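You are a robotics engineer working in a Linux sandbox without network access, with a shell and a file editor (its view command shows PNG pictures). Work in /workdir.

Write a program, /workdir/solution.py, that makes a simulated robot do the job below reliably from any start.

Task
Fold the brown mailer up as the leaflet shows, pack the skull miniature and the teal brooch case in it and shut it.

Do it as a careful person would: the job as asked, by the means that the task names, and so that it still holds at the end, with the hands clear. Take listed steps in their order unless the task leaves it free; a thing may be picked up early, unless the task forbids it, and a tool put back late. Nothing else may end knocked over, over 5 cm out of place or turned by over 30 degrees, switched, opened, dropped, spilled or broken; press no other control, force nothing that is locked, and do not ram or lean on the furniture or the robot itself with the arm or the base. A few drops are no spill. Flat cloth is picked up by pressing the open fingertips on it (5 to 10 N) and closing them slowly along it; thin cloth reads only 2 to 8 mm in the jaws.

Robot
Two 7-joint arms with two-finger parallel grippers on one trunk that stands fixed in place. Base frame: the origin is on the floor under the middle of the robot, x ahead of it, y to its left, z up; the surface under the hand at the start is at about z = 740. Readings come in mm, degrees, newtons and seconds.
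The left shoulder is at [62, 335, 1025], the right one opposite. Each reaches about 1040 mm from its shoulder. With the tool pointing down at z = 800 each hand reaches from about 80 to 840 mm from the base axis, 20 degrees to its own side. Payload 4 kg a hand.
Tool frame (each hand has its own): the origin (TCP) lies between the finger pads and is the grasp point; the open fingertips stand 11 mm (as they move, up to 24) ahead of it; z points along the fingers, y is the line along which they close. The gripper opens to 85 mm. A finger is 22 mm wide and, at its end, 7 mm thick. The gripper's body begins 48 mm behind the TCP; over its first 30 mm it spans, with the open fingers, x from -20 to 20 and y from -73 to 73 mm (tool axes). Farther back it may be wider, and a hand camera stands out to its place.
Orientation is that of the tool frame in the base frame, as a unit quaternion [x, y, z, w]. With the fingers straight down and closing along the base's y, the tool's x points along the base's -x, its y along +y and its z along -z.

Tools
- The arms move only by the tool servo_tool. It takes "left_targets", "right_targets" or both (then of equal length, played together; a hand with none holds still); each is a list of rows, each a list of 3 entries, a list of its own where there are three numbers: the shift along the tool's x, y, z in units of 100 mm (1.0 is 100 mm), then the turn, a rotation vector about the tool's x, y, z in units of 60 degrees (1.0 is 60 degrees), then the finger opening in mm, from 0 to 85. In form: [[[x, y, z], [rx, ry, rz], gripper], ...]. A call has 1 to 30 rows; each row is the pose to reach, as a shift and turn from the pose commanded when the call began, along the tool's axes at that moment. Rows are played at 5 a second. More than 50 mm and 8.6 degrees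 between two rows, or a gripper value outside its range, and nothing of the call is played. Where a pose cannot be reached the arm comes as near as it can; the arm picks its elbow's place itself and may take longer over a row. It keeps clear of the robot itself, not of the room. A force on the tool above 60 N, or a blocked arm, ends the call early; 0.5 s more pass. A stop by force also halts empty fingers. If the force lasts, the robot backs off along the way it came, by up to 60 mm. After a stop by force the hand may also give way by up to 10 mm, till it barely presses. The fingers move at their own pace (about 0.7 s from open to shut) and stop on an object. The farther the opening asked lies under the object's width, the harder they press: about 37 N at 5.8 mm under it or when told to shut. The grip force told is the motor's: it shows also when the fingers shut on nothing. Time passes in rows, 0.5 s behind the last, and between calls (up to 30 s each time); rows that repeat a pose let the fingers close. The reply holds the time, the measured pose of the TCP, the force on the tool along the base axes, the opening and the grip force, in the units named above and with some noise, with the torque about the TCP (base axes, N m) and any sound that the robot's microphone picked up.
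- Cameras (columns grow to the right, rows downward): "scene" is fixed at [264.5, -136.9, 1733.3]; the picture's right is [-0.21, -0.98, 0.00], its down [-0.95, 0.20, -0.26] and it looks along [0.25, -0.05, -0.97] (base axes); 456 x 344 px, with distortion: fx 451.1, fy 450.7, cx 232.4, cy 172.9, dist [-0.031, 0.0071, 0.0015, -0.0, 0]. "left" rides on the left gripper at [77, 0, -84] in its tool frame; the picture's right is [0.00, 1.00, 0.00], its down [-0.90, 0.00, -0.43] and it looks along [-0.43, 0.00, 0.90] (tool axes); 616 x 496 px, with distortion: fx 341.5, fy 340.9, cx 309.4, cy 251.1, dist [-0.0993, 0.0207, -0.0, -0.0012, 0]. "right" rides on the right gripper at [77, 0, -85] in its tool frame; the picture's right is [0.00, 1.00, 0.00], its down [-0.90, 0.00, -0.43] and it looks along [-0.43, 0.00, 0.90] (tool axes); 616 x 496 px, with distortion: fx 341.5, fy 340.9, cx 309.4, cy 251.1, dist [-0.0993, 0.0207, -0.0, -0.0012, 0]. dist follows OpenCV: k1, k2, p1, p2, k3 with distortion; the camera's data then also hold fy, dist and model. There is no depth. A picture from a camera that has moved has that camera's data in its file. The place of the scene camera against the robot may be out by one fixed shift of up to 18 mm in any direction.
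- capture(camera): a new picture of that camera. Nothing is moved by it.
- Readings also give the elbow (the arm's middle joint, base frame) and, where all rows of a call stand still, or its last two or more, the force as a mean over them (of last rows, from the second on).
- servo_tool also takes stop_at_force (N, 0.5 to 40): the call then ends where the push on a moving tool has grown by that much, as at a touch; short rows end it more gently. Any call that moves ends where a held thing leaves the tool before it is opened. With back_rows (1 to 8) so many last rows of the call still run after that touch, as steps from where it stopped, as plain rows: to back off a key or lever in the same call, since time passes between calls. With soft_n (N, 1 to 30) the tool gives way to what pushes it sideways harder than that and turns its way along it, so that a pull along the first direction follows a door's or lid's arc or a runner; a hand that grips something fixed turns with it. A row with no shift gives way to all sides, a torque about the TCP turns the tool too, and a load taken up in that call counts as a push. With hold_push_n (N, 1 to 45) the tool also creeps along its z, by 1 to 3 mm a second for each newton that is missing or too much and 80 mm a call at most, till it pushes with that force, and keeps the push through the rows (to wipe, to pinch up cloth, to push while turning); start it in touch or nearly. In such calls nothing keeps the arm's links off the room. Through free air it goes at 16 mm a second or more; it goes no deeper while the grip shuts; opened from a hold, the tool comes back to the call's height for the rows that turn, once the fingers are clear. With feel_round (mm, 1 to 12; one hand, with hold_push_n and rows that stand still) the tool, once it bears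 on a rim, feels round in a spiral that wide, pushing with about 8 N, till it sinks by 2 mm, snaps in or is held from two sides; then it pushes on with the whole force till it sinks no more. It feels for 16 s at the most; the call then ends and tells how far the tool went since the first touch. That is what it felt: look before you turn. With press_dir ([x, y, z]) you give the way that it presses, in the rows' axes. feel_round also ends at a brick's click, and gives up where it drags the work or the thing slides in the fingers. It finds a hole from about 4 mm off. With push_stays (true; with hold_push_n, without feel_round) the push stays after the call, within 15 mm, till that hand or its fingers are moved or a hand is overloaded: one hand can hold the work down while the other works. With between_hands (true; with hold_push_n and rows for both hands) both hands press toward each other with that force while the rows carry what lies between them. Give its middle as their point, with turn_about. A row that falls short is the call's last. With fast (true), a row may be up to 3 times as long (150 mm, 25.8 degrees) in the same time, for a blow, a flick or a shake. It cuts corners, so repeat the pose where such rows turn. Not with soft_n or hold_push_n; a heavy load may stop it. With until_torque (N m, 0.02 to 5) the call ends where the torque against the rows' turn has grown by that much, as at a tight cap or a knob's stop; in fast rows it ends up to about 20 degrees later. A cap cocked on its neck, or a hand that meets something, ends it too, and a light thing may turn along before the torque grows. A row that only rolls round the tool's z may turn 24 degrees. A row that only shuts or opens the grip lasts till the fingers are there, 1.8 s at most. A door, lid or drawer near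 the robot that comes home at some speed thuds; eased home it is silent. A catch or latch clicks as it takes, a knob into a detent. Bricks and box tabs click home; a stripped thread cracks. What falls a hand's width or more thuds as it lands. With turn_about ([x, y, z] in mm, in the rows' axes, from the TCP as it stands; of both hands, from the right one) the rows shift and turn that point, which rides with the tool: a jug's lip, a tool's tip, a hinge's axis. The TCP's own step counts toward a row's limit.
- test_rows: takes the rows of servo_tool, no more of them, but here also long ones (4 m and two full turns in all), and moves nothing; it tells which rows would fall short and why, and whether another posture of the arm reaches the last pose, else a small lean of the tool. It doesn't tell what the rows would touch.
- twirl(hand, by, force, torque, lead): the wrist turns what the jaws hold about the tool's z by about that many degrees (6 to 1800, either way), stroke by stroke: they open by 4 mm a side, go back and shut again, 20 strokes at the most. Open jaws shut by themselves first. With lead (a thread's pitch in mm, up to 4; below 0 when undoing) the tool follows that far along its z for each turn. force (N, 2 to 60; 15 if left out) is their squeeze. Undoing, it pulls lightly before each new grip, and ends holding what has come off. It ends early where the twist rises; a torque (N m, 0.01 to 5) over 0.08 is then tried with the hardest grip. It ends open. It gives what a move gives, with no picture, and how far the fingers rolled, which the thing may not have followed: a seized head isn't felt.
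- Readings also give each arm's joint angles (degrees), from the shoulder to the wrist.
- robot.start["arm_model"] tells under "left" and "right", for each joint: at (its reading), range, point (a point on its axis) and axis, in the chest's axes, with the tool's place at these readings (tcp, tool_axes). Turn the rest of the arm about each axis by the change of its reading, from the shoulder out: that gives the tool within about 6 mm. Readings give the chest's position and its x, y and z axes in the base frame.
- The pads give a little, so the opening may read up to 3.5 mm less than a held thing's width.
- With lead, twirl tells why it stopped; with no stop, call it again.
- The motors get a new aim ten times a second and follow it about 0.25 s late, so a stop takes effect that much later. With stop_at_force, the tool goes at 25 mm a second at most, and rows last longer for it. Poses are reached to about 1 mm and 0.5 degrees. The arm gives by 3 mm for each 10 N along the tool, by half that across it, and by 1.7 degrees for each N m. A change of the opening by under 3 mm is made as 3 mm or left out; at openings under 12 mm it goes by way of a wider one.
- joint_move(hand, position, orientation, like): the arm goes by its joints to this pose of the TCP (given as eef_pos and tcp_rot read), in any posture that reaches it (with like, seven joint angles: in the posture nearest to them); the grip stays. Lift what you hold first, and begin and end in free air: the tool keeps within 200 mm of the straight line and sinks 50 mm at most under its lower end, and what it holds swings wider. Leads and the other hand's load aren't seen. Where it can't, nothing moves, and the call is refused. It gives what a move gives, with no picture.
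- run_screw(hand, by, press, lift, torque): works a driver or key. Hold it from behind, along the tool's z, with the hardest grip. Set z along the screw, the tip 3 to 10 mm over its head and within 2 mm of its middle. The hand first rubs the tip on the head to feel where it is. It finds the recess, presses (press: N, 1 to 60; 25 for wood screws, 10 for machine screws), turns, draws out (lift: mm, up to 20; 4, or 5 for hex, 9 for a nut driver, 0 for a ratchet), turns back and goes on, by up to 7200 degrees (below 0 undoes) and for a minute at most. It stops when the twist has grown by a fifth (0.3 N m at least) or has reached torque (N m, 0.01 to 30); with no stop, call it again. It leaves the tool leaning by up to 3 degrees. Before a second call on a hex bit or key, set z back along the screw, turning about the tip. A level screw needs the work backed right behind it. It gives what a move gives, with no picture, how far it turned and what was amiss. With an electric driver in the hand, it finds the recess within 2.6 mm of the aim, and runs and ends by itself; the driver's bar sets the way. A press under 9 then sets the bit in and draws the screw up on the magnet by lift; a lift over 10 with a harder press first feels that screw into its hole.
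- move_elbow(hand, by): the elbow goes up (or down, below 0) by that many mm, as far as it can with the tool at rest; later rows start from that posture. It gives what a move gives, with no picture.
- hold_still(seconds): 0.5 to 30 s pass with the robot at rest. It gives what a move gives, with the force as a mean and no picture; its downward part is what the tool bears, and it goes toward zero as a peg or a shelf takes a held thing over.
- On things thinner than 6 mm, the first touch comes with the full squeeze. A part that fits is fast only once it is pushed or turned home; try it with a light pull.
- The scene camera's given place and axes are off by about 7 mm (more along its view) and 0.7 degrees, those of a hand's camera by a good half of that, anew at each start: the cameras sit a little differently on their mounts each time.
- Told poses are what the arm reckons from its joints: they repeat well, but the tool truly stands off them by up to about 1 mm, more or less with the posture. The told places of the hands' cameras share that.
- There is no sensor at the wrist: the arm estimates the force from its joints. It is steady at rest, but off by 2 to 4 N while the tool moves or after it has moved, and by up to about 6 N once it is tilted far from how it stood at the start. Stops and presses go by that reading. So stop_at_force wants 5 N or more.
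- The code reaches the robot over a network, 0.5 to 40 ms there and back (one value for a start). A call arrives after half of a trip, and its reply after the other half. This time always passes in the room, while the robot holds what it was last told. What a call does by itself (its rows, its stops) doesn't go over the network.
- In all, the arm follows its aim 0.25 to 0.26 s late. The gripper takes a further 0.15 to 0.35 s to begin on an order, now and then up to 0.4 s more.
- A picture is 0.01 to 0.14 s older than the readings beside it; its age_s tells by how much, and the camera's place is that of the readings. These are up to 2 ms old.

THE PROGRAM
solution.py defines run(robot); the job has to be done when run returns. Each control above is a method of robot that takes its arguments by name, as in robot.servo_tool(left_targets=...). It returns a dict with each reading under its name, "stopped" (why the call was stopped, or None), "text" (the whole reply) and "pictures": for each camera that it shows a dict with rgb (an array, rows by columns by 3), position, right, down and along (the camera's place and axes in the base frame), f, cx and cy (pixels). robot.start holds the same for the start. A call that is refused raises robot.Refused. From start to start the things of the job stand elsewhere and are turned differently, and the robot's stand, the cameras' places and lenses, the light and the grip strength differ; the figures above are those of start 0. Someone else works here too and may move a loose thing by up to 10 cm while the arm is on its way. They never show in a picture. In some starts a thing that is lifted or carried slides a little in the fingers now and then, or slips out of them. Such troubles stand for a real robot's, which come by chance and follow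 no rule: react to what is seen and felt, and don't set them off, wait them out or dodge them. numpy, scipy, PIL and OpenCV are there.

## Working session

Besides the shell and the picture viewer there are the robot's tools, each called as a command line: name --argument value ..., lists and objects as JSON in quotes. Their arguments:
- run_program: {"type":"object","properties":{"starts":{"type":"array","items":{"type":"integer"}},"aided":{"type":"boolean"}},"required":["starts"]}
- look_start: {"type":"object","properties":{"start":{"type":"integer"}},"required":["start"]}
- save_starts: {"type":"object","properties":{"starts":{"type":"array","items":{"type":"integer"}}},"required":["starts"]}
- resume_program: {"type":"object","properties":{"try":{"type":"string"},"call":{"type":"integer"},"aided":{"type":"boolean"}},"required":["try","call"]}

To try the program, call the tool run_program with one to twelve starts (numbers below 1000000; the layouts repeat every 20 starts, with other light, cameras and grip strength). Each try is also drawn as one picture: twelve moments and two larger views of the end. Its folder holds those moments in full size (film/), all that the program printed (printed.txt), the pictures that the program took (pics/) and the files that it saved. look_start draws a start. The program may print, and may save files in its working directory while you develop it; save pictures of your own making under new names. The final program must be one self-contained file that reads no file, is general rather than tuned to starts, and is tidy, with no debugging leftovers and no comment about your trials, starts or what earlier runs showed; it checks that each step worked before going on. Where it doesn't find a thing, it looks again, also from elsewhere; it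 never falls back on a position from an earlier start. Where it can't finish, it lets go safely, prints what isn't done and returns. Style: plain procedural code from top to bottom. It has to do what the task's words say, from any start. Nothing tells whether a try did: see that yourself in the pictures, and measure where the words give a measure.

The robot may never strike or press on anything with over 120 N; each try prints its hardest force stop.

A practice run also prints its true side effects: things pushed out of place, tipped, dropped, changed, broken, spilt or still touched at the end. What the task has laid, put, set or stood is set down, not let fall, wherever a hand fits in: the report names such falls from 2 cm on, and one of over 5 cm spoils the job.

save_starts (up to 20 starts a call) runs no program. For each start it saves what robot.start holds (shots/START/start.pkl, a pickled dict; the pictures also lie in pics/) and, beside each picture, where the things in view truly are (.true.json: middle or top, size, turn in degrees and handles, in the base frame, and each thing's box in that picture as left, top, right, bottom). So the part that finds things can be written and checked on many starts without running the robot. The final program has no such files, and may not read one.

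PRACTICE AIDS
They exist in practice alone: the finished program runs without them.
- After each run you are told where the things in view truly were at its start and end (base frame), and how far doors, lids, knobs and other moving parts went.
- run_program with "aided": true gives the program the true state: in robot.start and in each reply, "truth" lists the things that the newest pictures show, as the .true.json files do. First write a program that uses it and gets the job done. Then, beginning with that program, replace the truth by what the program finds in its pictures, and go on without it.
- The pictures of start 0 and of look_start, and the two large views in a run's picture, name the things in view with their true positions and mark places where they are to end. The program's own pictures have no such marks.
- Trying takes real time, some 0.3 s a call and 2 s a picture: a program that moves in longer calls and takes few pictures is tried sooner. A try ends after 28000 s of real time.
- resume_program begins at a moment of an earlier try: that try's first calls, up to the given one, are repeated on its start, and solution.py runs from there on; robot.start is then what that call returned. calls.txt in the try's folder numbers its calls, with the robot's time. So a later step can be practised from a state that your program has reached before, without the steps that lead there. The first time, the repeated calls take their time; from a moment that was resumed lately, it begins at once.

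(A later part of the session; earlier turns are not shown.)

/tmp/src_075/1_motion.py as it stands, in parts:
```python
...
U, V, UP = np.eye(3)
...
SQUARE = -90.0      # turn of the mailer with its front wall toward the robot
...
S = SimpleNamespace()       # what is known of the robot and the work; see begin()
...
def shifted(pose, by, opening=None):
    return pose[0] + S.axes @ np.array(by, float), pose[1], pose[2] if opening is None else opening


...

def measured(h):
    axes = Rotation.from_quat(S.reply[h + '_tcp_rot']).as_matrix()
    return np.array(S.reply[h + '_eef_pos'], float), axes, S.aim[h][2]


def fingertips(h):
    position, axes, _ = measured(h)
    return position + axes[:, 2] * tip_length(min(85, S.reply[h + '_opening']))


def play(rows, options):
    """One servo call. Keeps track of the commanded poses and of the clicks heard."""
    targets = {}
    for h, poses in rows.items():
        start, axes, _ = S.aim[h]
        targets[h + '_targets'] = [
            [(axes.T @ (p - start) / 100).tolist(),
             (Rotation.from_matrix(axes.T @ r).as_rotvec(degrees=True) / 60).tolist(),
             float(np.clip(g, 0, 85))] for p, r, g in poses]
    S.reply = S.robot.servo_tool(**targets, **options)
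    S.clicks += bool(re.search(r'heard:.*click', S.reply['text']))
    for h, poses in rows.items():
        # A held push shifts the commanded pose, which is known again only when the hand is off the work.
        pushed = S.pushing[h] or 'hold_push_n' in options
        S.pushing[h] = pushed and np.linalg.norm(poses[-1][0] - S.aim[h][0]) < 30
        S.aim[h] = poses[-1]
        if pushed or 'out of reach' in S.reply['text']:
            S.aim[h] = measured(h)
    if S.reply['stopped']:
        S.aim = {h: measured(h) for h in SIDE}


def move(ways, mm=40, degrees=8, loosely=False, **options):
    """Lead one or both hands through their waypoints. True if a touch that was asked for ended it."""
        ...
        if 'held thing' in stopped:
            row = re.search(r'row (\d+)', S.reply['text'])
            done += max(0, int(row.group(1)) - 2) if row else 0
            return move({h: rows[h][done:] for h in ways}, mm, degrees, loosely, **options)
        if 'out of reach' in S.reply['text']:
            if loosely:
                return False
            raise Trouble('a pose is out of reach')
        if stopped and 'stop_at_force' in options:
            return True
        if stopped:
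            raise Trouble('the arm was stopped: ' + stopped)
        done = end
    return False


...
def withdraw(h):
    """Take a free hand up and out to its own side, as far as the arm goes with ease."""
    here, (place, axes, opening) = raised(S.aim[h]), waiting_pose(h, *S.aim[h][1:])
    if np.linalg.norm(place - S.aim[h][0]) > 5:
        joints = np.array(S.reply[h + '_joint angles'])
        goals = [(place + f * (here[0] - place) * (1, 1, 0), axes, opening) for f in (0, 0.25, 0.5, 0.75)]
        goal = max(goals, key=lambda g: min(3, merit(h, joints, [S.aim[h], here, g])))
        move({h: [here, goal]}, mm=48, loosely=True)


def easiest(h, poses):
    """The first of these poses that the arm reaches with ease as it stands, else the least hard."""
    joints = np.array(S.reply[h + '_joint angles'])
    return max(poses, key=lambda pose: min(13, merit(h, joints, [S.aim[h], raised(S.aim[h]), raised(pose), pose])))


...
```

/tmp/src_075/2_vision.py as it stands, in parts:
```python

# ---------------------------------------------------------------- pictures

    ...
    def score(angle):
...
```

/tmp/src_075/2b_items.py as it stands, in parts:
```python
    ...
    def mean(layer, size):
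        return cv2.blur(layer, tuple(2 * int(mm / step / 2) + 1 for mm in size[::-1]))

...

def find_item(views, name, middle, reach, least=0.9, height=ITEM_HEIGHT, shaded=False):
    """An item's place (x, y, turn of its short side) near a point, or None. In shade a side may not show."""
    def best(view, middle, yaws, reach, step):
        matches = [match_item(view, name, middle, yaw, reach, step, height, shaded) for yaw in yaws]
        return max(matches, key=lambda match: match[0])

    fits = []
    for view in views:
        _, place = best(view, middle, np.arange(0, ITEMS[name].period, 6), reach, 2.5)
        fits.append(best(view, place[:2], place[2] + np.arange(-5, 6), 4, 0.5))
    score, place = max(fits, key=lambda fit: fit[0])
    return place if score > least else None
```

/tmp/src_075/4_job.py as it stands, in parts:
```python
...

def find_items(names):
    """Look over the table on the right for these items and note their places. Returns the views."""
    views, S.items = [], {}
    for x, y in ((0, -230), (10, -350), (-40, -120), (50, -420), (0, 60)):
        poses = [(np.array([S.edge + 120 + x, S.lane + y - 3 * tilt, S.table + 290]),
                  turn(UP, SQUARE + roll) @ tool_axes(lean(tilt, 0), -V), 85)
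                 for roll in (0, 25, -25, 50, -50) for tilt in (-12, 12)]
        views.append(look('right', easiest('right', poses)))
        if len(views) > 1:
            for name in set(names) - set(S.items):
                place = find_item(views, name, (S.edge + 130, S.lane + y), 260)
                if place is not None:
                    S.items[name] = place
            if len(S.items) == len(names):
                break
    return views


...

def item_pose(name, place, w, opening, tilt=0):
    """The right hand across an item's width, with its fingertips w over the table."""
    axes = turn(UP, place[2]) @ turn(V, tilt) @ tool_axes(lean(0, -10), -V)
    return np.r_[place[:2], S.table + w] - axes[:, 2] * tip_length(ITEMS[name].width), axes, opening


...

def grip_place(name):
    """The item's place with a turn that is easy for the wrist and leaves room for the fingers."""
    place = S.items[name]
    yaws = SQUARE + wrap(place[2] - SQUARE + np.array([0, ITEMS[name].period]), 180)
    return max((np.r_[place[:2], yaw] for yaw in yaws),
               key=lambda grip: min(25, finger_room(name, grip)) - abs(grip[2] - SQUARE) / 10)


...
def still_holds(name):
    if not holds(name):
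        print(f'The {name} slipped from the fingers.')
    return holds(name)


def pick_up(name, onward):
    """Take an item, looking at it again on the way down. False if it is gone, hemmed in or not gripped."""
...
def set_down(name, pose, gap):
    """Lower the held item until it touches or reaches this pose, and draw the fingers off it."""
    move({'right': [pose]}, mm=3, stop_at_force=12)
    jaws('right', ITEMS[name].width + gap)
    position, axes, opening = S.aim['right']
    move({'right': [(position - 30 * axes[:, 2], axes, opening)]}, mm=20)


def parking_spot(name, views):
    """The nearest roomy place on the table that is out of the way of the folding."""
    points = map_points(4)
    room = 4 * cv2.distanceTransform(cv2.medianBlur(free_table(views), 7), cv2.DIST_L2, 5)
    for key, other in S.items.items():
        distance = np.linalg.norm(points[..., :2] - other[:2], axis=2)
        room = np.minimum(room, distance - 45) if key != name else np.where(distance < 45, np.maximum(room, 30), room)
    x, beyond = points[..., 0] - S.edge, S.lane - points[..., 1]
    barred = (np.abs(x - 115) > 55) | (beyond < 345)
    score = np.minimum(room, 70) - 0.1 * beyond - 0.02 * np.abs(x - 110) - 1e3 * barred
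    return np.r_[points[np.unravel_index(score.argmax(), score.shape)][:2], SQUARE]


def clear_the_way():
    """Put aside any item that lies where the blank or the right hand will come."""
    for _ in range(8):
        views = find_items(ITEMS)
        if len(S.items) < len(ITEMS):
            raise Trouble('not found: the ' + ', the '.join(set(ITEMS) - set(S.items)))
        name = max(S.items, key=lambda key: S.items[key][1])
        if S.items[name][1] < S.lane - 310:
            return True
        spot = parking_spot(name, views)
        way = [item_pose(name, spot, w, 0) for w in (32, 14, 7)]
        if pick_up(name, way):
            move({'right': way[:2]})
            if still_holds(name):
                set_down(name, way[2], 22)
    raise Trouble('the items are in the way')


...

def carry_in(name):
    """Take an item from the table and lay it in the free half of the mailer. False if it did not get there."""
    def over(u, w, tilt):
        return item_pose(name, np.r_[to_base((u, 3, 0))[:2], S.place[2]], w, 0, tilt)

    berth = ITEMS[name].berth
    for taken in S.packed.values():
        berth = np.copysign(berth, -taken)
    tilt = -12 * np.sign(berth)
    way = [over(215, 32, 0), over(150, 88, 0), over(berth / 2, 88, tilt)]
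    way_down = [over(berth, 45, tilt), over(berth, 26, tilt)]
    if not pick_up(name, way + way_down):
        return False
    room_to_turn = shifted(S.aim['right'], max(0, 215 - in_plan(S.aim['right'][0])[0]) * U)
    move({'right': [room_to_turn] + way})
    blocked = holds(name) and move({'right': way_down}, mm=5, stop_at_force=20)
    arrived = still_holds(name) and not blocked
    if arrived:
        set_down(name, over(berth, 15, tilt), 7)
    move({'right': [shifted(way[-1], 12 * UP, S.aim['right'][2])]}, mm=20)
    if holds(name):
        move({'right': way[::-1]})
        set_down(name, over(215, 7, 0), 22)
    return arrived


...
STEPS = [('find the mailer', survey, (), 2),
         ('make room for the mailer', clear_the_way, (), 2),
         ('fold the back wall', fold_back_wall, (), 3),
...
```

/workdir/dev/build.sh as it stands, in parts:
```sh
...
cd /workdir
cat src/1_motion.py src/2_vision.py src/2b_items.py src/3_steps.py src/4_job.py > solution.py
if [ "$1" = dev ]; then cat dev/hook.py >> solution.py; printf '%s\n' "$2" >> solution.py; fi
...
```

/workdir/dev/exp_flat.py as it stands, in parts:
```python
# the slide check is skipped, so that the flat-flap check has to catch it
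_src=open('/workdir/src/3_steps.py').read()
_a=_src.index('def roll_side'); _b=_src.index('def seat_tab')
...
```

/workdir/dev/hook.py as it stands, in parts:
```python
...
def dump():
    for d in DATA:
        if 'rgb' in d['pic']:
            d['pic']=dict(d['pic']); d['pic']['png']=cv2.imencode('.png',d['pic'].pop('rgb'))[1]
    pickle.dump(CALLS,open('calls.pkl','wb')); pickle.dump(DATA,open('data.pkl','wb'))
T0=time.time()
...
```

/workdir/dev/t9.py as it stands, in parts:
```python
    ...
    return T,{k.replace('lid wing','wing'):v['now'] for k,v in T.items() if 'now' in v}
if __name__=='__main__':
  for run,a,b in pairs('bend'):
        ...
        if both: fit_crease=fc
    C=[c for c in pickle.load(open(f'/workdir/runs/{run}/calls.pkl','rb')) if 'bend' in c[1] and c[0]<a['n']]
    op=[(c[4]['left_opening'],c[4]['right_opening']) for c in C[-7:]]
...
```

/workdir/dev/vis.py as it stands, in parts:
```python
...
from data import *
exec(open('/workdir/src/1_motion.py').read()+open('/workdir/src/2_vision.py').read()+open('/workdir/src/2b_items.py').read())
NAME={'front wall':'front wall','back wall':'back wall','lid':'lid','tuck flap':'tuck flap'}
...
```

```bash
cd /workdir; cat > dev/null_fit.py <<'E'
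import pickle,glob,numpy as np,re,sys
from scipy.spatial.transform import Rotation
np.set_printoptions(precision=1,suppress=True,linewidth=200)
src=open('/workdir/src/1_motion.py').read(); G={}; exec(src,G); S=G['S']
def load():
    out=[]
    for f in sorted(glob.glob('/workdir/runs/076_start*/calls.pkl')+glob.glob('/workdir/runs/065_start*/calls.pkl')):
        C=pickle.load(open(f,'rb')); st=pickle.load(open(f.replace('calls.pkl','state_0.pkl'),'rb'))
        for (n0,_,_,_,r0),(n,tag,name,kw,r) in zip(C,C[1:]):
            if name!='servo_tool' or r['stopped'] or r0['stopped'] or 'hold_push_n' in kw or 'stop_at_force' in kw or 'out of reach' in r['text']: continue
            for h in('left','right'):
                if h+'_targets' not in kw: continue
                p0=np.array(r0[h+'_eef_pos']); R0=Rotation.from_quat(r0[h+'_tcp_rot']).as_matrix()
                rows=[(p0+R0@np.array(a)*100,R0@Rotation.from_rotvec(np.array(b)*60,degrees=True).as_matrix(),0) for a,b,g in kw[h+'_targets']]
                out.append(dict(run=f.split('/')[-2],n=n,tag=tag,h=h,arm=st['arms'][h],chest=st['chest'],q0=np.array(r0[h+'_joint angles']),q1=np.array(r[h+'_joint angles']),e1=np.array(r[h+'_elbow']),rows=rows))
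    return out
if __name__=='__main__':
    D=load(); print(len(D))
    for d in D:
        S.chest=d['chest']; q=d['q0']; tr=[]
        for p in d['rows']:
            r=G['inverse'](d['arm'],p,q)
            if r is None: break
            q,e=r; tr.append(q)
        d['tr']=np.array(tr); d['err']=np.linalg.norm(e-d['e1']); d['e']=e
    pickle.dump(D,open('/tmp/nullD.pkl','wb'))
    err=np.array([d['err'] for d in D]); print(np.percentile(err,[50,75,90,95,99,100]))
    for d in sorted(D,key=lambda d:-d['err'])[:400:8]:
        print(d['h'][0],len(d['rows']),round(d['err']),d['q0'].round(),'pred',d['tr'][-1].round(),'real',d['q1'].round(),d['tag'][:12])
E
python dev/null_fit.py
```

```text
3906
[  1.8   3.2   5.3   9.9  34.2 191.9]
l 12 192 [ 31.  44.  17. 123.  50. -33.  98.] pred [  3.  40.  -1. 132.  89. -34.  83.] real [-30.  53. -48. 130.  65.   2. 112.] fold the lef
l 12 55 [ 22.  44.  15. 125.  54. -35. 102.] pred [ -9.  40.  -5. 131. 101. -33.  80.] real [  3.  40.  11. 132.  97. -43.  84.] fold the lef
r 9 50 [ 16.  20. -47. 119.  32.  46. 106.] pred [ 73.  57. -10. 119.  90.  54.  27.] real [ 81.  56.   2. 119.  87.  44.  28.] fold the fro
l 12 46 [ 20.  43.  15. 126.  56. -36. 102.] pred [ -8.  40.  -0. 131. 102. -36.  81.] real [  1.  40.  13. 131. 100. -44.  84.] fold the lef
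r 12 36 [ 45.  47.  30. 121.  55. -38.  84.] pred [ 20.  41.  14. 131.  86. -42.  79.] real [ 27.  42.  24. 131.  86. -49.  79.] fold the rig
r 24 34 [  5.  44. -44.  83.  26.  52. 128.] pred [  3.  14. -33. 113.   7.  42. 141.] real [ -9.  18. -48. 113.  16.  42. 132.] fold the bac
l 20 31 [  48.   30.   11.  111.   18.   24. -143.] pred [  27.   39.  -10.   97.    9.   45. -130.] real [  34.   39.    1.   97.   -0.   44. -121.] shut the lid
l 20 28 [  48.   29.   11.  112.   18.   24. -142.] pred [  27.   39.  -10.   98.    9.   44. -129.] real [  33.   38.   -0.   98.    1.   43. -122.] shut the lid
l 21 26 [ 33.  42.   6. 100. -13.  37. -21.] pred [-31.  50. -20.  85. -35.  64.  33.] real [-34.  53. -26.  86. -31.  60.  32.] fold the bac
l 20 25 [  48.   29.   12.  112.   17.   23. -142.] pred [  26.   39.  -10.   98.    9.   44. -129.] real [  32.   38.   -1.   98.    1.   43. -122.] shut the lid
l 10 24 [ -4.   6.  -7. 117. -25.  49.  11.] pred [-21.  57.  -6.  77. -44.  69.  42.] real [-25.  58. -13.  76. -38.  67.  38.] fold the bac
l 21 23 [ 32.  42.   6. 100. -14.  35. -21.] pred [-31.  50. -20.  85. -35.  64.  33.] real [-34.  52. -24.  86. -31.  60.  32.] fold the bac
r 21 21 [ -9.  28. -43.  92.   1.  57. 132.] pred [ 44.  26.   3.  85.  10.  69. -40.] real [ 50.  25.  13.  86.   5.  68. -36.] draw the mai
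r 21 21 [-10.  28. -43.  92.   1.  57. 134.] pred [ 44.  25.   3.  86.  10.  68. -39.] real [ 50.  25.  13.  86.   6.  68. -36.] draw the mai
l 10 19 [ -1.   7.  -4. 115. -25.  50.  10.] pred [-19.  58.  -4.  75. -46.  71.  42.] real [-22.  59.  -9.  74. -41.  69.  39.] fold the bac
r 21 18 [-10.  29. -43.  91.   1.  58. 135.] pred [ 43.  25.   4.  86.   9.  68. -37.] real [ 49.  25.  12.  86.   6.  68. -34.] draw the mai
r 25 18 [ 73.  58. -13. 113.  82.  57.  33.] pred [ -4.  53. -52. 111.  53.  23. 106.] real [ -6.  55. -56. 111.  58.  26. 102.] fold the fro
r 12 17 [ 53.  48.  30. 115.  55. -31.  75.] pred [ 26.  41.   8. 128.  79. -36.  74.] real [ 23.  40.   4. 127.  80. -33.  75.] fold the rig
r 25 16 [ 81.  56.   2. 119.  87.  44.  28.] pred [ -7.  54. -53. 108.  47.  25. 119.] real [ -9.  56. -56. 109.  52.  28. 114.] fold the fro
l 9 15 [ -5.   8.  -6. 114. -24.  51.  11.] pred [-23.  56.  -6.  81. -46.  66.  43.] real [-25.  57. -10.  80. -43.  65.  40.] fold the bac
l 9 14 [-10.   9. -16. 113. -22.  49.   7.] pred [-26.  57. -14.  80. -39.  64.  38.] real [-28.  58. -18.  79. -36.  63.  36.] fold the bac
l 25 13 [  0.  67.  12.  74. 113. -78.  48.] pred [ 29.  44.  13. 123.  49. -31. 100.] real [ 31.  44.  17. 123.  52. -33.  97.] fold the lef
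l 9 12 [-11.   9. -15. 113. -22.  49.   7.] pred [-26.  57. -14.  79. -39.  63.  37.] real [-28.  58. -18.  78. -36.  63.  35.] fold the bac
l 25 11 [ -5.  67.  12.  71. 117. -81.  49.] pred [ 19.  43.  11. 125.  53. -33. 104.] real [ 21.  44.  15. 126.  55. -36. 102.] fold the lef
r 7 10 [-18.  34. -19. 120.  30.  20. 156.] pred [ -8.  20. -34.  97.  18.  58. 148.] real [-10.  21. -37.  96.  20.  59. 147.] make room fo
r 13 10 [ 22.  44.  31. 100. 135. -43.  87.] pred [ 75.  62.  61.  68. 143. -73. -22.] real [ 76.  63.  64.  68. 141. -73. -21.] pack the sku
l 25 9 [ -4.  67.  13.  72. 116. -81.  49.] pred [ 21.  43.  12. 125.  54. -34. 103.] real [ 22.  43.  15. 125.  54. -35. 102.] fold the lef
r 3 9 [ 58.  53.  39.  87. 142. -54.  -7.] pred [ 58.  52.  39.  87. 142. -54.  -7.] real [ 58.  53.  38.  87. 141. -53.  -7.] lock the rig
r 9 8 [-13.  33. -15. 121.  26.  19. 156.] pred [ 19.  36. -23.  63.  23.  91. 139.] real [ 18.  36. -27.  63.  25.  92. 138.] make room fo
r 3 8 [ 58.  54.  42.  86. 139. -56.  -4.] pred [ 58.  54.  42.  86. 139. -56.  -4.] real [ 58.  55.  42.  86. 139. -56.  -4.] lock the rig
r 25 7 [ 10.  68.  24.  74. 103. -84.  49.] pred [ 44.  47.  28. 121.  55. -37.  85.] real [ 45.  47.  30. 121.  55. -38.  84.] fold the rig
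l 3 7 [ 47.  37.  42.  87. 144. -66.   4.] pred [ 51.  27.  47.  87. 152. -74.   0.] real [ 51.  28.  48.  87. 151. -75.   1.] bend the fla
r 6 7 [ 45.  32.  45.  86. 136. -74.   9.] pred [ 66.  43.  48.  80. 144. -64. -14.] real [ 66.  44.  49.  80. 142. -65. -13.] pack the tea
l 9 7 [ 45.  46.  38. 102. 142. -46.  12.] pred [ 45.  47.  37. 102. 141. -44.  13.] real [ 45.  46.  38. 102. 142. -46.  13.] lock the lef
l 3 7 [ 55.  52.  46.  96. 134. -52.  10.] pred [ 55.  52.  46.  97. 134. -52.   9.] real [ 55.  52.  46.  96. 134. -52.   9.] lock the lef
r 9 7 [ 42.  30.  38.  86. 139. -72.   7.] pred [  8.  49.  26. 106. 109. -74.  65.] real [  8.  49.  28. 106. 108. -76.  65.] lock the rig
l 8 6 [ 25.  15.  27. 101. 160. -67.  99.] pred [ 36.  33.  17. 107. 149. -41.  89.] real [ 38.  33.  18. 107. 148. -42.  91.] fold the rig
r 6 6 [ 47.  35.  59.  88. 130. -81.  20.] pred [ 69.  45.  61.  87. 134. -67.  -1.] real [ 70.  46.  62.  86. 133. -68.   0.] pack the sku
r 8 6 [ 58.  54.  42.  86. 139. -56.  -4.] pred [ 58.  55.  42.  86. 138. -55.  -4.] real [ 58.  54.  42.  86. 139. -56.  -4.] lock the rig
r 10 6 [ 60.  49.  52.  89. 138. -63.   3.] pred [ 59.  51.  50.  90. 136. -61.   4.] real [ 60.  50.  51.  90. 137. -61.   4.] lock the rig
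l 10 6 [ 49.  42.  44.  98. 145. -54.   8.] pred [ 48.  44.  42.  99. 143. -52.  10.] real [ 49.  44.  44.  98. 142. -53.  10.] lock the lef
r 11 6 [ 26.  16.  15.  98.  98. -73. -70.] pred [ -1.  61.  19.  82.  99. -94. -34.] real [ -2.  62.  17.  82. 100. -93. -34.] bend the fla
r 10 6 [ 59.  49.  44.  84. 143. -62.  -8.] pred [ 59.  51.  43.  84. 142. -60.  -7.] real [ 59.  50.  44.  84. 142. -61.  -8.] lock the rig
l 5 6 [ 42.  34.  45.  73. 148. -82.   2.] pred [ 43.  41.  43.  74. 144. -76.   1.] real [ 43.  42.  44.  73. 143. -76.   1.] bend the fla
r 9 6 [ 40.  30.  35.  86. 141. -71.   4.] pred [  6.  62.  20.  66. 114. -88.  36.] real [  5.  62.  19.  65. 115. -88.  36.] stand the ba
r 6 6 [ 49.  46. -36. 104.  59.  62.  64.] pred [ 68.  62. -20. 103.  77.  68.  43.] real [ 68.  62. -20. 103.  77.  68.  42.] fold the bac
l 8 5 [ -4.  15.   0. 100.  -0.  65. -84.] pred [  25.   40.   -4.   62.    3.   78. -117.] real [  26.   40.   -2.   62.    1.   78. -116.] shut the lid
r 4 5 [ 46.  44.  18.  98. 142. -39.  86.] pred [ 35.  42.   9. 104. 133. -33. 100.] real [ 36.  42.  10. 104. 133. -34. 101.] lock the lef
r 12 5 [ 24.  30.  50.  80. 147. -85.  27.] pred [ 52.  42.  63. 106. 143. -51. -29.] real [ 52.  42.  64. 106. 141. -52. -28.] pack the sku
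r 2 5 [ 35.  41.   8. 104. 135. -32.  97.] pred [ 47.  43.  18.  98. 144. -38.  83.] real [ 46.  43.  17.  98. 144. -38.  84.] lock the lef
```

```bash
cd /workdir; cat > /tmp/nf2.py <<'E'
import pickle,numpy as np,sys
sys.path.insert(0,'/workdir/dev')
from null_fit import *
D=pickle.load(open('/tmp/nullD.pkl','rb'))
sel=[d for d in D if d['h']=='right' and len(d['tr']) and max(np.abs(d['tr'][:,6]).max(),abs(d['q0'][6]))>120]
print(len(sel))
for d in sorted(sel,key=lambda d:-d['err'])[:70:2]:
    print(len(d['rows']),round(d['err']),round(d['e1'][1]-d['e'][1]),d['q0'].round(),'maxj7',np.abs(d['tr'][:,6]).max().round(),'pred',d['tr'][-1].round(),'real',d['q1'].round(),d['tag'][:12])
print()
for d in sorted(sel,key=lambda d:-np.abs(d['q1'][6]))[:30]:
    print(len(d['rows']),round(d['err']),round(d['e1'][1]-d['e'][1]),d['q0'].round(),'maxj7',np.abs(d['tr'][:,6]).max().round(),'pred',d['tr'][-1].round(),'real',d['q1'].round(),d['tag'][:12])
E
python /tmp/nf2.py
```

```text
537
23 67 -61 [-13.  42. -56.  95.  32.  49. 129.] maxj7 163.0 pred [-21.  10. -38. 119.  -1.  41. 163.] real [-42.  18. -68. 118.  18.  42. 144.] fold the bac
23 50 -39 [ -6.  45. -58.  91.  37.  52. 122.] maxj7 142.0 pred [-21.  15. -52. 116.  13.  41. 142.] real [-31.  22. -68. 116.  25.  44. 130.] fold the bac
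24 35 -30 [  1.  40. -40.  88.  20.  49. 136.] maxj7 159.0 pred [  7.   9. -17. 117.  -4.  42. 159.] real [-14.  12. -41. 117.   6.  40. 149.] fold the bac
24 32 -22 [  3.  46. -50.  83.  32.  53. 124.] maxj7 137.0 pred [ -5.  16. -43. 113.  12.  42. 137.] real [-14.  20. -55. 113.  21.  43. 128.] fold the bac
24 32 -23 [  3.  46. -50.  84.  32.  53. 122.] maxj7 134.0 pred [ -5.  16. -43. 113.  13.  43. 134.] real [-14.  19. -56. 113.  22.  43. 126.] fold the bac
24 30 -21 [  4.  46. -49.  82.  31.  53. 124.] maxj7 135.0 pred [ -3.  16. -41. 113.  12.  42. 135.] real [-11.  19. -53. 113.  20.  43. 127.] fold the bac
23 29 -26 [  3.  38. -38.  91.  16.  46. 138.] maxj7 160.0 pred [ 11.  10. -13. 117.  -5.  41. 160.] real [ -8.  12. -35. 116.   4.  41. 151.] fold the bac
23 27 -19 [  3.  44. -50.  86.  31.  51. 123.] maxj7 137.0 pred [ -5.  16. -42. 113.  12.  42. 137.] real [-12.  19. -52. 112.  20.  43. 129.] fold the bac
21 26 20 [-36.  23. -59.  89.  20.  79. 154.] maxj7 154.0 pred [ 32.  23. -12.  92.  24.  46. -32.] real [ 41.  23.   0.  92.  16.  44. -26.] find the mai
24 25 -17 [  7.  45. -45.  83.  27.  51. 125.] maxj7 137.0 pred [  4.  14. -34. 113.   9.  42. 137.] real [ -4.  17. -46. 113.  16.  42. 129.] fold the bac
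24 24 -18 [  6.  45. -45.  82.  27.  52. 127.] maxj7 140.0 pred [  2.  15. -34. 113.   8.  42. 140.] real [ -6.  17. -45. 113.  15.  42. 133.] fold the bac
21 23 17 [ -9.  29. -43.  91.   1.  58. 136.] maxj7 136.0 pred [ 44.  25.   3.  86.  10.  68. -37.] real [ 52.  25.  14.  87.   4.  67. -33.] draw the mai
21 21 15 [ -9.  28. -43.  92.   1.  57. 132.] maxj7 132.0 pred [ 44.  26.   3.  85.  10.  69. -40.] real [ 50.  25.  13.  86.   5.  68. -36.] draw the mai
21 21 16 [-10.  28. -43.  92.   1.  57. 134.] maxj7 134.0 pred [ 44.  25.   3.  86.  10.  68. -39.] real [ 50.  25.  13.  86.   6.  68. -36.] draw the mai
21 19 14 [ -7.  30. -43.  90.   2.  58. 134.] maxj7 134.0 pred [ 46.  26.   4.  85.   9.  68. -37.] real [ 52.  26.  13.  85.   5.  68. -33.] draw the mai
21 18 14 [-10.  29. -43.  91.   1.  58. 135.] maxj7 135.0 pred [ 43.  25.   4.  86.   9.  68. -37.] real [ 49.  25.  12.  86.   6.  68. -34.] draw the mai
24 18 -11 [  5.  47. -49.  81.  31.  53. 124.] maxj7 135.0 pred [ -2.  17. -41. 112.  13.  43. 135.] real [ -6.  19. -48. 112.  18.  43. 129.] fold the bac
10 17 -1 [-10.  52. -50. 115.  56.  20. 108.] maxj7 121.0 pred [-22.  34. -69. 107.  35.  64. 121.] real [-21.  36. -66. 108.  37.  61. 121.] fold the fro
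10 16 1 [ -5.  56. -53. 108.  54.  25. 112.] maxj7 122.0 pred [-12.  37. -66. 101.  37.  67. 122.] real [-12.  40. -64. 102.  38.  64. 122.] fold the fro
21 15 11 [ -9.  30. -43.  89.   2.  59. 136.] maxj7 136.0 pred [ 43.  26.   4.  85.   9.  68. -35.] real [ 48.  26.  11.  85.   6.  68. -33.] draw the mai
10 14 -2 [ -6.  57. -54. 106.  52.  28. 114.] maxj7 123.0 pred [-12.  38. -65.  99.  37.  68. 123.] real [-12.  40. -63. 101.  38.  64. 123.] fold the fro
21 13 9 [ -9.  30. -42.  89.   2.  59. 136.] maxj7 136.0 pred [ 43.  26.   4.  84.   9.  69. -36.] real [ 47.  26.  10.  85.   6.  68. -33.] draw the mai
7 10 -8 [-18.  34. -19. 120.  30.  20. 156.] maxj7 163.0 pred [ -8.  20. -34.  97.  18.  58. 148.] real [-10.  21. -37.  96.  20.  59. 147.] make room fo
8 10 8 [ -2.  34. -14. 118.  28.  20. 146.] maxj7 152.0 pred [ 18.  36. -22.  63.  22.  91. 142.] real [ 21.  35. -17.  63.  20.  90. 144.] make room fo
8 8 4 [ -8.  37. -21. 114.  35.  25. 141.] maxj7 148.0 pred [ 15.  37. -29.  62.  26.  92. 139.] real [ 16.  36. -26.  63.  25.  91. 140.] make room fo
24 6 -6 [ 83.  57.   4. 114.  72.  47.  40.] maxj7 138.0 pred [  2.  40. -38.  88.  18.  48. 138.] real [  1.  40. -40.  88.  20.  49. 136.] fold the bac
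30 6 -4 [ 66.  59. -17. 122.  86.  62.  26.] maxj7 128.0 pred [-13.  41. -56.  97.  31.  48. 128.] real [-14.  41. -57.  97.  32.  48. 128.] fold the bac
30 5 -1 [ 73.  60. -12. 104.  73.  62.  44.] maxj7 121.0 pred [  3.  43. -49.  89.  30.  49. 121.] real [  3.  43. -50.  88.  31.  50. 122.] fold the bac
7 5 -3 [-11.  48. -53. 107.  50.  51. 113.] maxj7 146.0 pred [-47.  32. -74.  99.  32.  74. 146.] real [-47.  32. -74.  99.  32.  74. 146.] fold the bac
3 5 -4 [  44.   31.   41.   86.  -42.   73. -155.] maxj7 155.0 pred [  48.   19.   44.   99.  -35.   69. -154.] real [  48.   19.   43.   99.  -36.   68. -154.] fold the rig
7 5 -2 [ 14.  49. -27.  85.  26.  53. 131.] maxj7 152.0 pred [-12.  20. -36.  97.  13.  67. 152.] real [-12.  21. -37.  97.  13.  67. 152.] fold the bac
5 5 3 [-16.  37. -33. 119.  51.  27. 124.] maxj7 141.0 pred [-22.  25. -53.  97.  28.  61. 141.] real [-22.  24. -52.  97.  27.  61. 142.] make room fo
6 4 1 [  34.   33.   46.   74.  -33.   89. -144.] maxj7 151.0 pred [  24.   32.   53.   79.  -35.   87. -151.] real [  24.   32.   54.   78.  -36.   88. -151.] fold the rig
9 4 1 [-13.  34. -22. 120.  37.  22. 141.] maxj7 150.0 pred [ 13.  37. -32.  63.  28.  93. 138.] real [ 14.  37. -32.  64.  28.  92. 138.] make room fo
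8 4 3 [  26.   30.   51.   80.  -34.   86. -153.] maxj7 155.0 pred [  46.   30.   42.   87.  -42.   72. -155.] real [  46.   30.   42.   87.  -42.   72. -156.] fold the rig

4 1 0 [ -8.  12. -35. 116.   4.  41. 151.] maxj7 164.0 pred [-17.  18. -32.  99.   3.  54. 164.] real [-16.  18. -33.  99.   3.  54. 164.] fold the bac
7 2 0 [ 10.  49. -20.  82.  19.  52. 145.] maxj7 163.0 pred [-12.  17. -27.  99.   8.  66. 163.] real [-12.  17. -26.  99.   8.  66. 164.] fold the bac
7 1 0 [ 12.  46. -21.  90.  20.  48. 140.] maxj7 163.0 pred [-13.  17. -28.  99.   9.  66. 163.] real [-13.  17. -27.  99.   8.  66. 163.] fold the bac
7 2 2 [ 24.  49.  -7.  78.   6.  53. 148.] maxj7 162.0 pred [  8.  16.  -9.  99.   3.  65. 162.] real [  9.  16.  -7.  98.   2.  66. 163.] fold the bac
7 2 -2 [ 25.  46.  -7.  85.   6.  49. 146.] maxj7 162.0 pred [  9.  16.  -8.  98.   2.  65. 162.] real [  8.  16.  -9.  98.   3.  66. 162.] fold the bac
4 1 1 [-14.  13. -41. 116.   6.  41. 149.] maxj7 162.0 pred [-22.  19. -39.  99.   6.  54. 162.] real [-22.  19. -39.  99.   6.  54. 161.] fold the bac
7 2 1 [  7.  50. -25.  82.  24.  54. 141.] maxj7 161.0 pred [-18.  18. -34.  99.  11.  66. 161.] real [-18.  18. -34.  99.  11.  66. 161.] fold the bac
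7 2 1 [  9.  46. -26.  90.  24.  49. 136.] maxj7 160.0 pred [-18.  18. -35.  99.  11.  66. 160.] real [-18.  18. -34.  99.  11.  66. 161.] fold the bac
7 2 2 [ 26.  47.  -7.  84.   7.  50. 145.] maxj7 160.0 pred [ 10.  17.  -9.  98.   3.  65. 160.] real [ 11.  17.  -7.  98.   2.  66. 161.] fold the bac
15 3 2 [ 37.  20.  28. 107. -26.  55. -86.] maxj7 161.0 pred [  32.   29.   50.   81.  -34.   83. -161.] real [  32.   29.   50.   81.  -34.   84. -161.] fold the rig
5 4 -3 [ 28.  34.  -2.  63.  12.  89. 149.] maxj7 161.0 pred [ 16.  28.  -1.  73.  12.  82. 161.] real [ 15.  29.  -2.  73.  13.  82. 161.] make room fo
15 2 2 [ 37.  20.  28. 107. -26.  56. -86.] maxj7 161.0 pred [  32.   29.   49.   81.  -33.   84. -161.] real [  32.   29.   50.   81.  -34.   84. -160.] fold the rig
7 1 1 [ 26.  47.  -8.  84.   8.  50. 144.] maxj7 159.0 pred [ 10.  17. -10.  98.   3.  65. 159.] real [ 11.  17.  -8.  98.   3.  66. 160.] fold the bac
5 3 -2 [ 14.  32. -18.  68.  20.  87. 147.] maxj7 160.0 pred [  1.  28. -17.  75.  20.  82. 160.] real [  0.  28. -18.  75.  20.  82. 160.] make room fo
4 2 -1 [ -2.  29. -22.  75.  22.  83. 158.] maxj7 159.0 pred [ -9.  17. -23. 100.  19.  69. 159.] real [ -9.  16. -23. 100.  20.  69. 160.] make room fo
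5 2 2 [ 28.  35.  -5.  61.  13.  90. 147.] maxj7 159.0 pred [ 16.  29.  -4.  72.  13.  83. 159.] real [ 16.  29.  -2.  72.  12.  83. 159.] make room fo
5 3 2 [ 28.  35.  -4.  62.  13.  90. 147.] maxj7 158.0 pred [ 16.  29.  -3.  72.  13.  83. 158.] real [ 17.  29.  -3.  72.  13.  83. 159.] make room fo
5 3 3 [ 28.  34.  -5.  63.  13.  89. 147.] maxj7 159.0 pred [ 16.  28.  -4.  73.  13.  83. 159.] real [ 17.  28.  -2.  73.  13.  83. 159.] make room fo
5 2 -1 [ 12.  32. -22.  69.  22.  88. 146.] maxj7 159.0 pred [ -2.  28. -21.  75.  22.  82. 159.] real [ -2.  28. -22.  75.  22.  82. 159.] make room fo
5 2 -1 [ 13.  33. -22.  68.  22.  88. 146.] maxj7 158.0 pred [ -1.  28. -21.  75.  22.  82. 158.] real [ -2.  29. -22.  75.  22.  83. 158.] make room fo
5 3 3 [ 10.  33. -26.  69.  24.  88. 145.] maxj7 157.0 pred [ -4.  29. -26.  75.  24.  83. 157.] real [ -4.  29. -24.  75.  23.  82. 158.] make room fo
7 5 3 [  23.   31.   50.   78.  -35.   87. -152.] maxj7 158.0 pred [  46.   30.   43.   77.  -32.   85. -158.] real [  47.   31.   43.   76.  -32.   85. -158.] fold the rig
8 4 4 [  22.   29.   44.   78.  -32.   85. -156.] maxj7 158.0 pred [  41.   29.   34.   86.  -39.   70. -158.] real [  42.   30.   35.   85.  -39.   70. -158.] fold the rig
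7 2 1 [  23.   31.   51.   78.  -35.   87. -152.] maxj7 158.0 pred [  47.   31.   43.   77.  -32.   85. -158.] real [  47.   31.   44.   76.  -32.   85. -158.] fold the rig
5 3 3 [ 21.  44. -22.  72.  16.  67. 137.] maxj7 156.0 pred [ -3.  36. -33.  76.   1.  65. 156.] real [ -2.  36. -32.  76.  -1.  64. 157.] find the mai
7 0 0 [ 19.  47. -18.  84.  17.  51. 138.] maxj7 156.0 pred [ -2.  18. -23.  98.   8.  66. 156.] real [ -2.  18. -23.  98.   7.  66. 157.] fold the bac
5 2 2 [ 21.  44. -21.  72.  16.  67. 137.] maxj7 156.0 pred [ -3.  36. -33.  76.   0.  64. 156.] real [ -2.  36. -32.  76.  -0.  64. 157.] find the mai
3 4 -3 [  42.   30.   35.   85.  -39.   70. -158.] maxj7 158.0 pred [  45.   19.   38.   99.  -34.   67. -157.] real [  45.   18.   37.   99.  -34.   67. -157.] fold the rig
5 4 3 [ 21.  44. -21.  72.  16.  67. 137.] maxj7 156.0 pred [ -3.  36. -33.  76.   0.  64. 156.] real [ -2.  35. -32.  76.  -0.  64. 157.] find the mai
2 1 0 [-12.  46. -18. 101.  28.  28. 156.] maxj7 157.0 pred [-14.  42. -20. 101.  27.  32. 157.] real [-14.  42. -21. 101.  27.  32. 157.] make room fo
```

```bash
cd /workdir; cp -r src /tmp/src_076; python - <<'E'
p='src/4_job.py'; s=open(p).read()
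s=s.replace("""    score = np.minimum(room, 70) - 0.1 * beyond - 0.02 * np.abs(x - 110) - 1e3 * barred
    return np.r_[points[np.unravel_index(score.argmax(), score.shape)][:2], SQUARE]
""","""    score = np.minimum(room, 60) - 0.15 * beyond - 0.02 * np.abs(x - 110) - 1e3 * barred
    return points[np.unravel_index(score.argmax(), score.shape)][:2]


def put_aside(name, spot):
    \"\"\"Set the held item down at a spot, turned so that the elbow stays in.\"\"\"
    down = easiest('right', [item_pose(name, (*spot, SQUARE + roll), 7, 0) for roll in (-30, -60, 0, 30, 60)])
    move({'right': [shifted(down, 25 * UP), shifted(down, 7 * UP)]})
    if still_holds(name):
        set_down(name, down, 22)
""")
s=s.replace("""        spot = parking_spot(name, views)
        way = [item_pose(name, spot, w, 0) for w in (32, 14, 7)]
        if pick_up(name, way):
            move({'right': way[:2]})
            if still_holds(name):
                set_down(name, way[2], 22)
""","""        if pick_up(name, []):
            put_aside(name, parking_spot(name, views))
""")
open(p,'w').write(s)
E
cat > dev/mc_elbow.py <<'E'
import pickle,numpy as np,sys,multiprocessing as mp,os
os.environ['OMP_NUM_THREADS']='1'
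from scipy.spatial.transform import Rotation
np.set_printoptions(precision=0,suppress=True,linewidth=200)
D=sys.argv[1]
src=''.join(open(D+'/'+f).read() for f in ('1_motion.py','2_vision.py','2b_items.py','3_steps.py','4_job.py'))
G={}; exec(src,G); S=G['S']
NEW='def put_aside' in src
class Fake:
    Refused=type('R',(Exception,),{})
    def __init__(s,q): s.q=dict(q); s.low=0; s.room=99; s.g=85; s.jm=0
    def reply(s,text=''):
        r=dict(text=text,stopped=None)
        for h in s.q:
            p,R,_,pts=G['forward'](S.arms[h],s.q[h]); r[h+'_eef_pos']=p; r[h+'_tcp_rot']=Rotation.from_matrix(R).as_quat(); r[h+'_joint angles']=s.q[h].copy(); r[h+'_opening']=s.g
        return r
    def note(s,h):
        a=S.arms[h]; s.low=min(s.low,G['forward'](a,s.q[h])[3][3][1]); s.room=min(s.room,np.minimum(s.q[h]-a['range'][:,0],a['range'][:,1]-s.q[h]).min())
    def servo_tool(s,right_targets=None,**k):
        p0,R0,_=S.aim['right']
        for a,b,g in right_targets:
            r=G['inverse'](S.arms['right'],(p0+R0@np.array(a)*100,R0@Rotation.from_rotvec(np.array(b)*60,degrees=True).as_matrix()),s.q['right'])
            if r is None: return s.reply('out of reach')
            s.q['right']=r[0]; s.note('right'); s.g=max(g,s.width)
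        return s.reply()
    def joint_move(s,hand,position,like,orientation):
        r=G['inverse'](S.arms[hand],(np.array(position),Rotation.from_quat(orientation).as_matrix()),np.array(like)); s.jm+=1
        s.q[hand]=r[0]; s.note(hand); return s.reply()
def one(i):
    rng=np.random.default_rng(i)
    run=['076_start30916','076_start32100','076_start37615','076_start33202'][i%4]
    C=pickle.load(open(f'/workdir/runs/{run}/calls.pkl','rb'))
    kind=sys.argv[2]
    tag='make room for the mailer' if kind=='park' else 'pack the teal brooch case'
    n,_,_,_,r=[c for c in C if c[1]==tag][0]
    import glob
    f=max((f for f in glob.glob(f'/workdir/runs/{run}/state_*.pkl') if int(f.split('_')[-1][:-4])<n),key=lambda f:int(f.split('_')[-1][:-4]))
    vars(S).update(pickle.load(open(f,'rb')))
    r=[c for c in C if c[0]<=int(f.split('_')[-1][:-4])][-1][4]
    F=Fake({h:np.array(r[h+'_joint angles']) for h in('left','right')}); S.robot=F; name=list(G['ITEMS'])[rng.integers(2)]; F.width=G['ITEMS'][name].width
    S.reply=F.reply(); S.aim={h:G['measured'](h) for h in S.aim}; S.packed={}
    place=np.array([S.edge+rng.uniform(45,220),S.lane-(rng.uniform(170,310) if kind=='park' else rng.uniform(200,480)),rng.uniform(0,360)])
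    G['analyse']=lambda *a:None; F.capture=lambda camera:{'pictures':{camera:None}}
    G['find_item']=lambda v,nm,mid,reach,*a,**k: place.copy() if reach>100 else None
    G['print']=lambda *a:None
    try:
        G['find_items']([name]); F.low=0; F.room=99; F.jm=0; S.lost_at=place[:2]
        if kind=='park':
            spot=np.array([S.edge+rng.uniform(60,170),S.lane-rng.uniform(345,440)])
            if NEW:
                G['pick_up'](name,[]); G['put_aside'](name,spot)
            else:
                way=[G['item_pose'](name,(*spot,-90),w,0) for w in(32,14,7)]; G['pick_up'](name,way); G['move']({'right':way})
        else:
            spot=0; G['carry_in'](name)
        e=''
    except G['Trouble'] as t: e=str(t)
    return i,S.lane,name[:4],place-(S.edge,S.lane,0),round(G['grip_place'](name)[2]+90),round(F.low-(S.lane-555)),round(F.room),F.jm,e
if __name__=='__main__':
    with mp.Pool(os.cpu_count()) as P: R=P.map(one,range(int(sys.argv[3])))
    m=np.array([r[5] for r in R]); print('margin pct',np.percentile(m,[0,1,5,10,25,50]),'room',np.percentile([r[6] for r in R],[0,1,5,10,50]),'troubles',sum(bool(r[-1]) for r in R),'posture changes',np.mean([r[7]>0 for r in R]).round(2))
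    for r in sorted(R,key=lambda r:r[5])[:8]+[r for r in R if r[-1] or r[6]<3][:10]: print(*r)
E
nproc; time python dev/mc_elbow.py /tmp/src_076 park 160; time python dev/mc_elbow.py src park 160;  time python dev/mc_elbow.py src pack 160
```

```text
2
margin pct [ 65.  68.  80.  83.  83. 108.] room [ 6.  7. 11. 11. 16.] troubles 5 posture changes 0.8
22 70.0 skul [  80. -182.  235.] -35 65 16 1 
0 -34.0 skul [  92. -176.    6.] -84 67 11 1 
40 -34.0 skul [ 166. -302.   21.] -69 68 11 0 
52 -34.0 skul [ 145. -243.    2.] -88 69 10 1 
42 70.0 teal [ 122. -290.  251.] -19 72 19 1 
110 70.0 skul [ 135. -270.  181.] -89 76 19 1 
131 80 teal [ 150. -245.   54.] -36 77 16 1 
148 -34.0 teal [ 141. -273.  241.] -29 77 9 0 
37 18.0 teal [ 161. -180.  253.] -17 155 24 0 the fingers found nothing to press on
41 18.0 skul [ 179. -188.  298.] 28 155 24 0 the fingers found nothing to press on
66 70.0 skul [ 166. -180.  225.] -45 138 28 0 the fingers found nothing to press on
141 18.0 teal [ 220. -170.   65.] -25 155 24 0 the fingers found nothing to press on
153 18.0 skul [ 140. -186.  308.] 38 155 24 0 the fingers found nothing to press on
margin pct [ 73.  80.  83.  86.  99. 118.] room [12. 12. 13. 15. 24.] troubles 5 posture changes 0.34
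83 80 skul [  53. -258.  111.] 21 73 26 0 
143 80 skul [ 216. -241.  236.] -34 78 26 0 
131 80 teal [ 150. -245.   54.] -36 82 26 0 
135 80 teal [  94. -296.  355.] -5 82 26 0 
31 80 skul [  57. -264.  170.] 80 83 15 3 
47 80 teal [ 177. -235.   37.] 37 83 17 3 
59 80 skul [ 190. -186.  136.] 46 83 18 3 
79 80 teal [  58. -299.   13.] 13 83 18 1 
37 18.0 teal [ 161. -180.  253.] -17 155 24 0 the fingers found nothing to press on
41 18.0 skul [ 179. -188.  298.] 28 155 24 0 the fingers found nothing to press on
66 70.0 skul [ 166. -180.  225.] -45 138 28 0 the fingers found nothing to press on
141 18.0 teal [ 220. -170.   65.] -25 155 24 0 the fingers found nothing to press on
153 18.0 skul [ 140. -186.  308.] 38 155 24 0 the fingers found nothing to press on
margin pct [139. 173. 202. 213. 219. 225.] room [11. 12. 13. 14. 18.] troubles 0 posture changes 0.06
142 70.0 teal [  64. -381.  346.] -14 139 20 3 
79 80 teal [  58. -458.   13.] 13 171 14 0 
31 80 skul [  57. -388.  170.] 80 174 15 0 
114 70.0 teal [  70. -321.  253.] -17 174 23 3 
123 80 teal [  54. -262.   66.] -24 175 23 3 
60 -34.0 teal [  50. -215.  357.] -3 177 17 3 
122 70.0 skul [  76. -306.   75.] -15 178 23 3 
129 18.0 skul [  86. -451.  321.] 51 201 14 0 
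real	0m27.022s
user	0m53.064s
sys	0m0.106s

real	0m19.867s
user	0m39.009s
sys	0m0.123s

real	0m15.238s
user	0m29.642s
sys	0m0.102s
```

```bash
cd /workdir; cat dev/build.sh; dev/build.sh dev "STOP='fold the back wall'"; tail -3 solution.py
```

```text
#!/bin/sh
# build.sh final | dev ["python line"]
cd /workdir
cat src/1_motion.py src/2_vision.py src/2b_items.py src/3_steps.py src/4_job.py > solution.py
if [ "$1" = dev ]; then cat dev/hook.py >> solution.py; printf '%s\n' "$2" >> solution.py; fi
python -m py_compile solution.py
    except Exception: print(TAG[0],traceback.format_exc()[-900:])
    log('end t',S.reply['t'],'clock',round(time.time()-T0)); dump()
STOP='fold the back wall'
```

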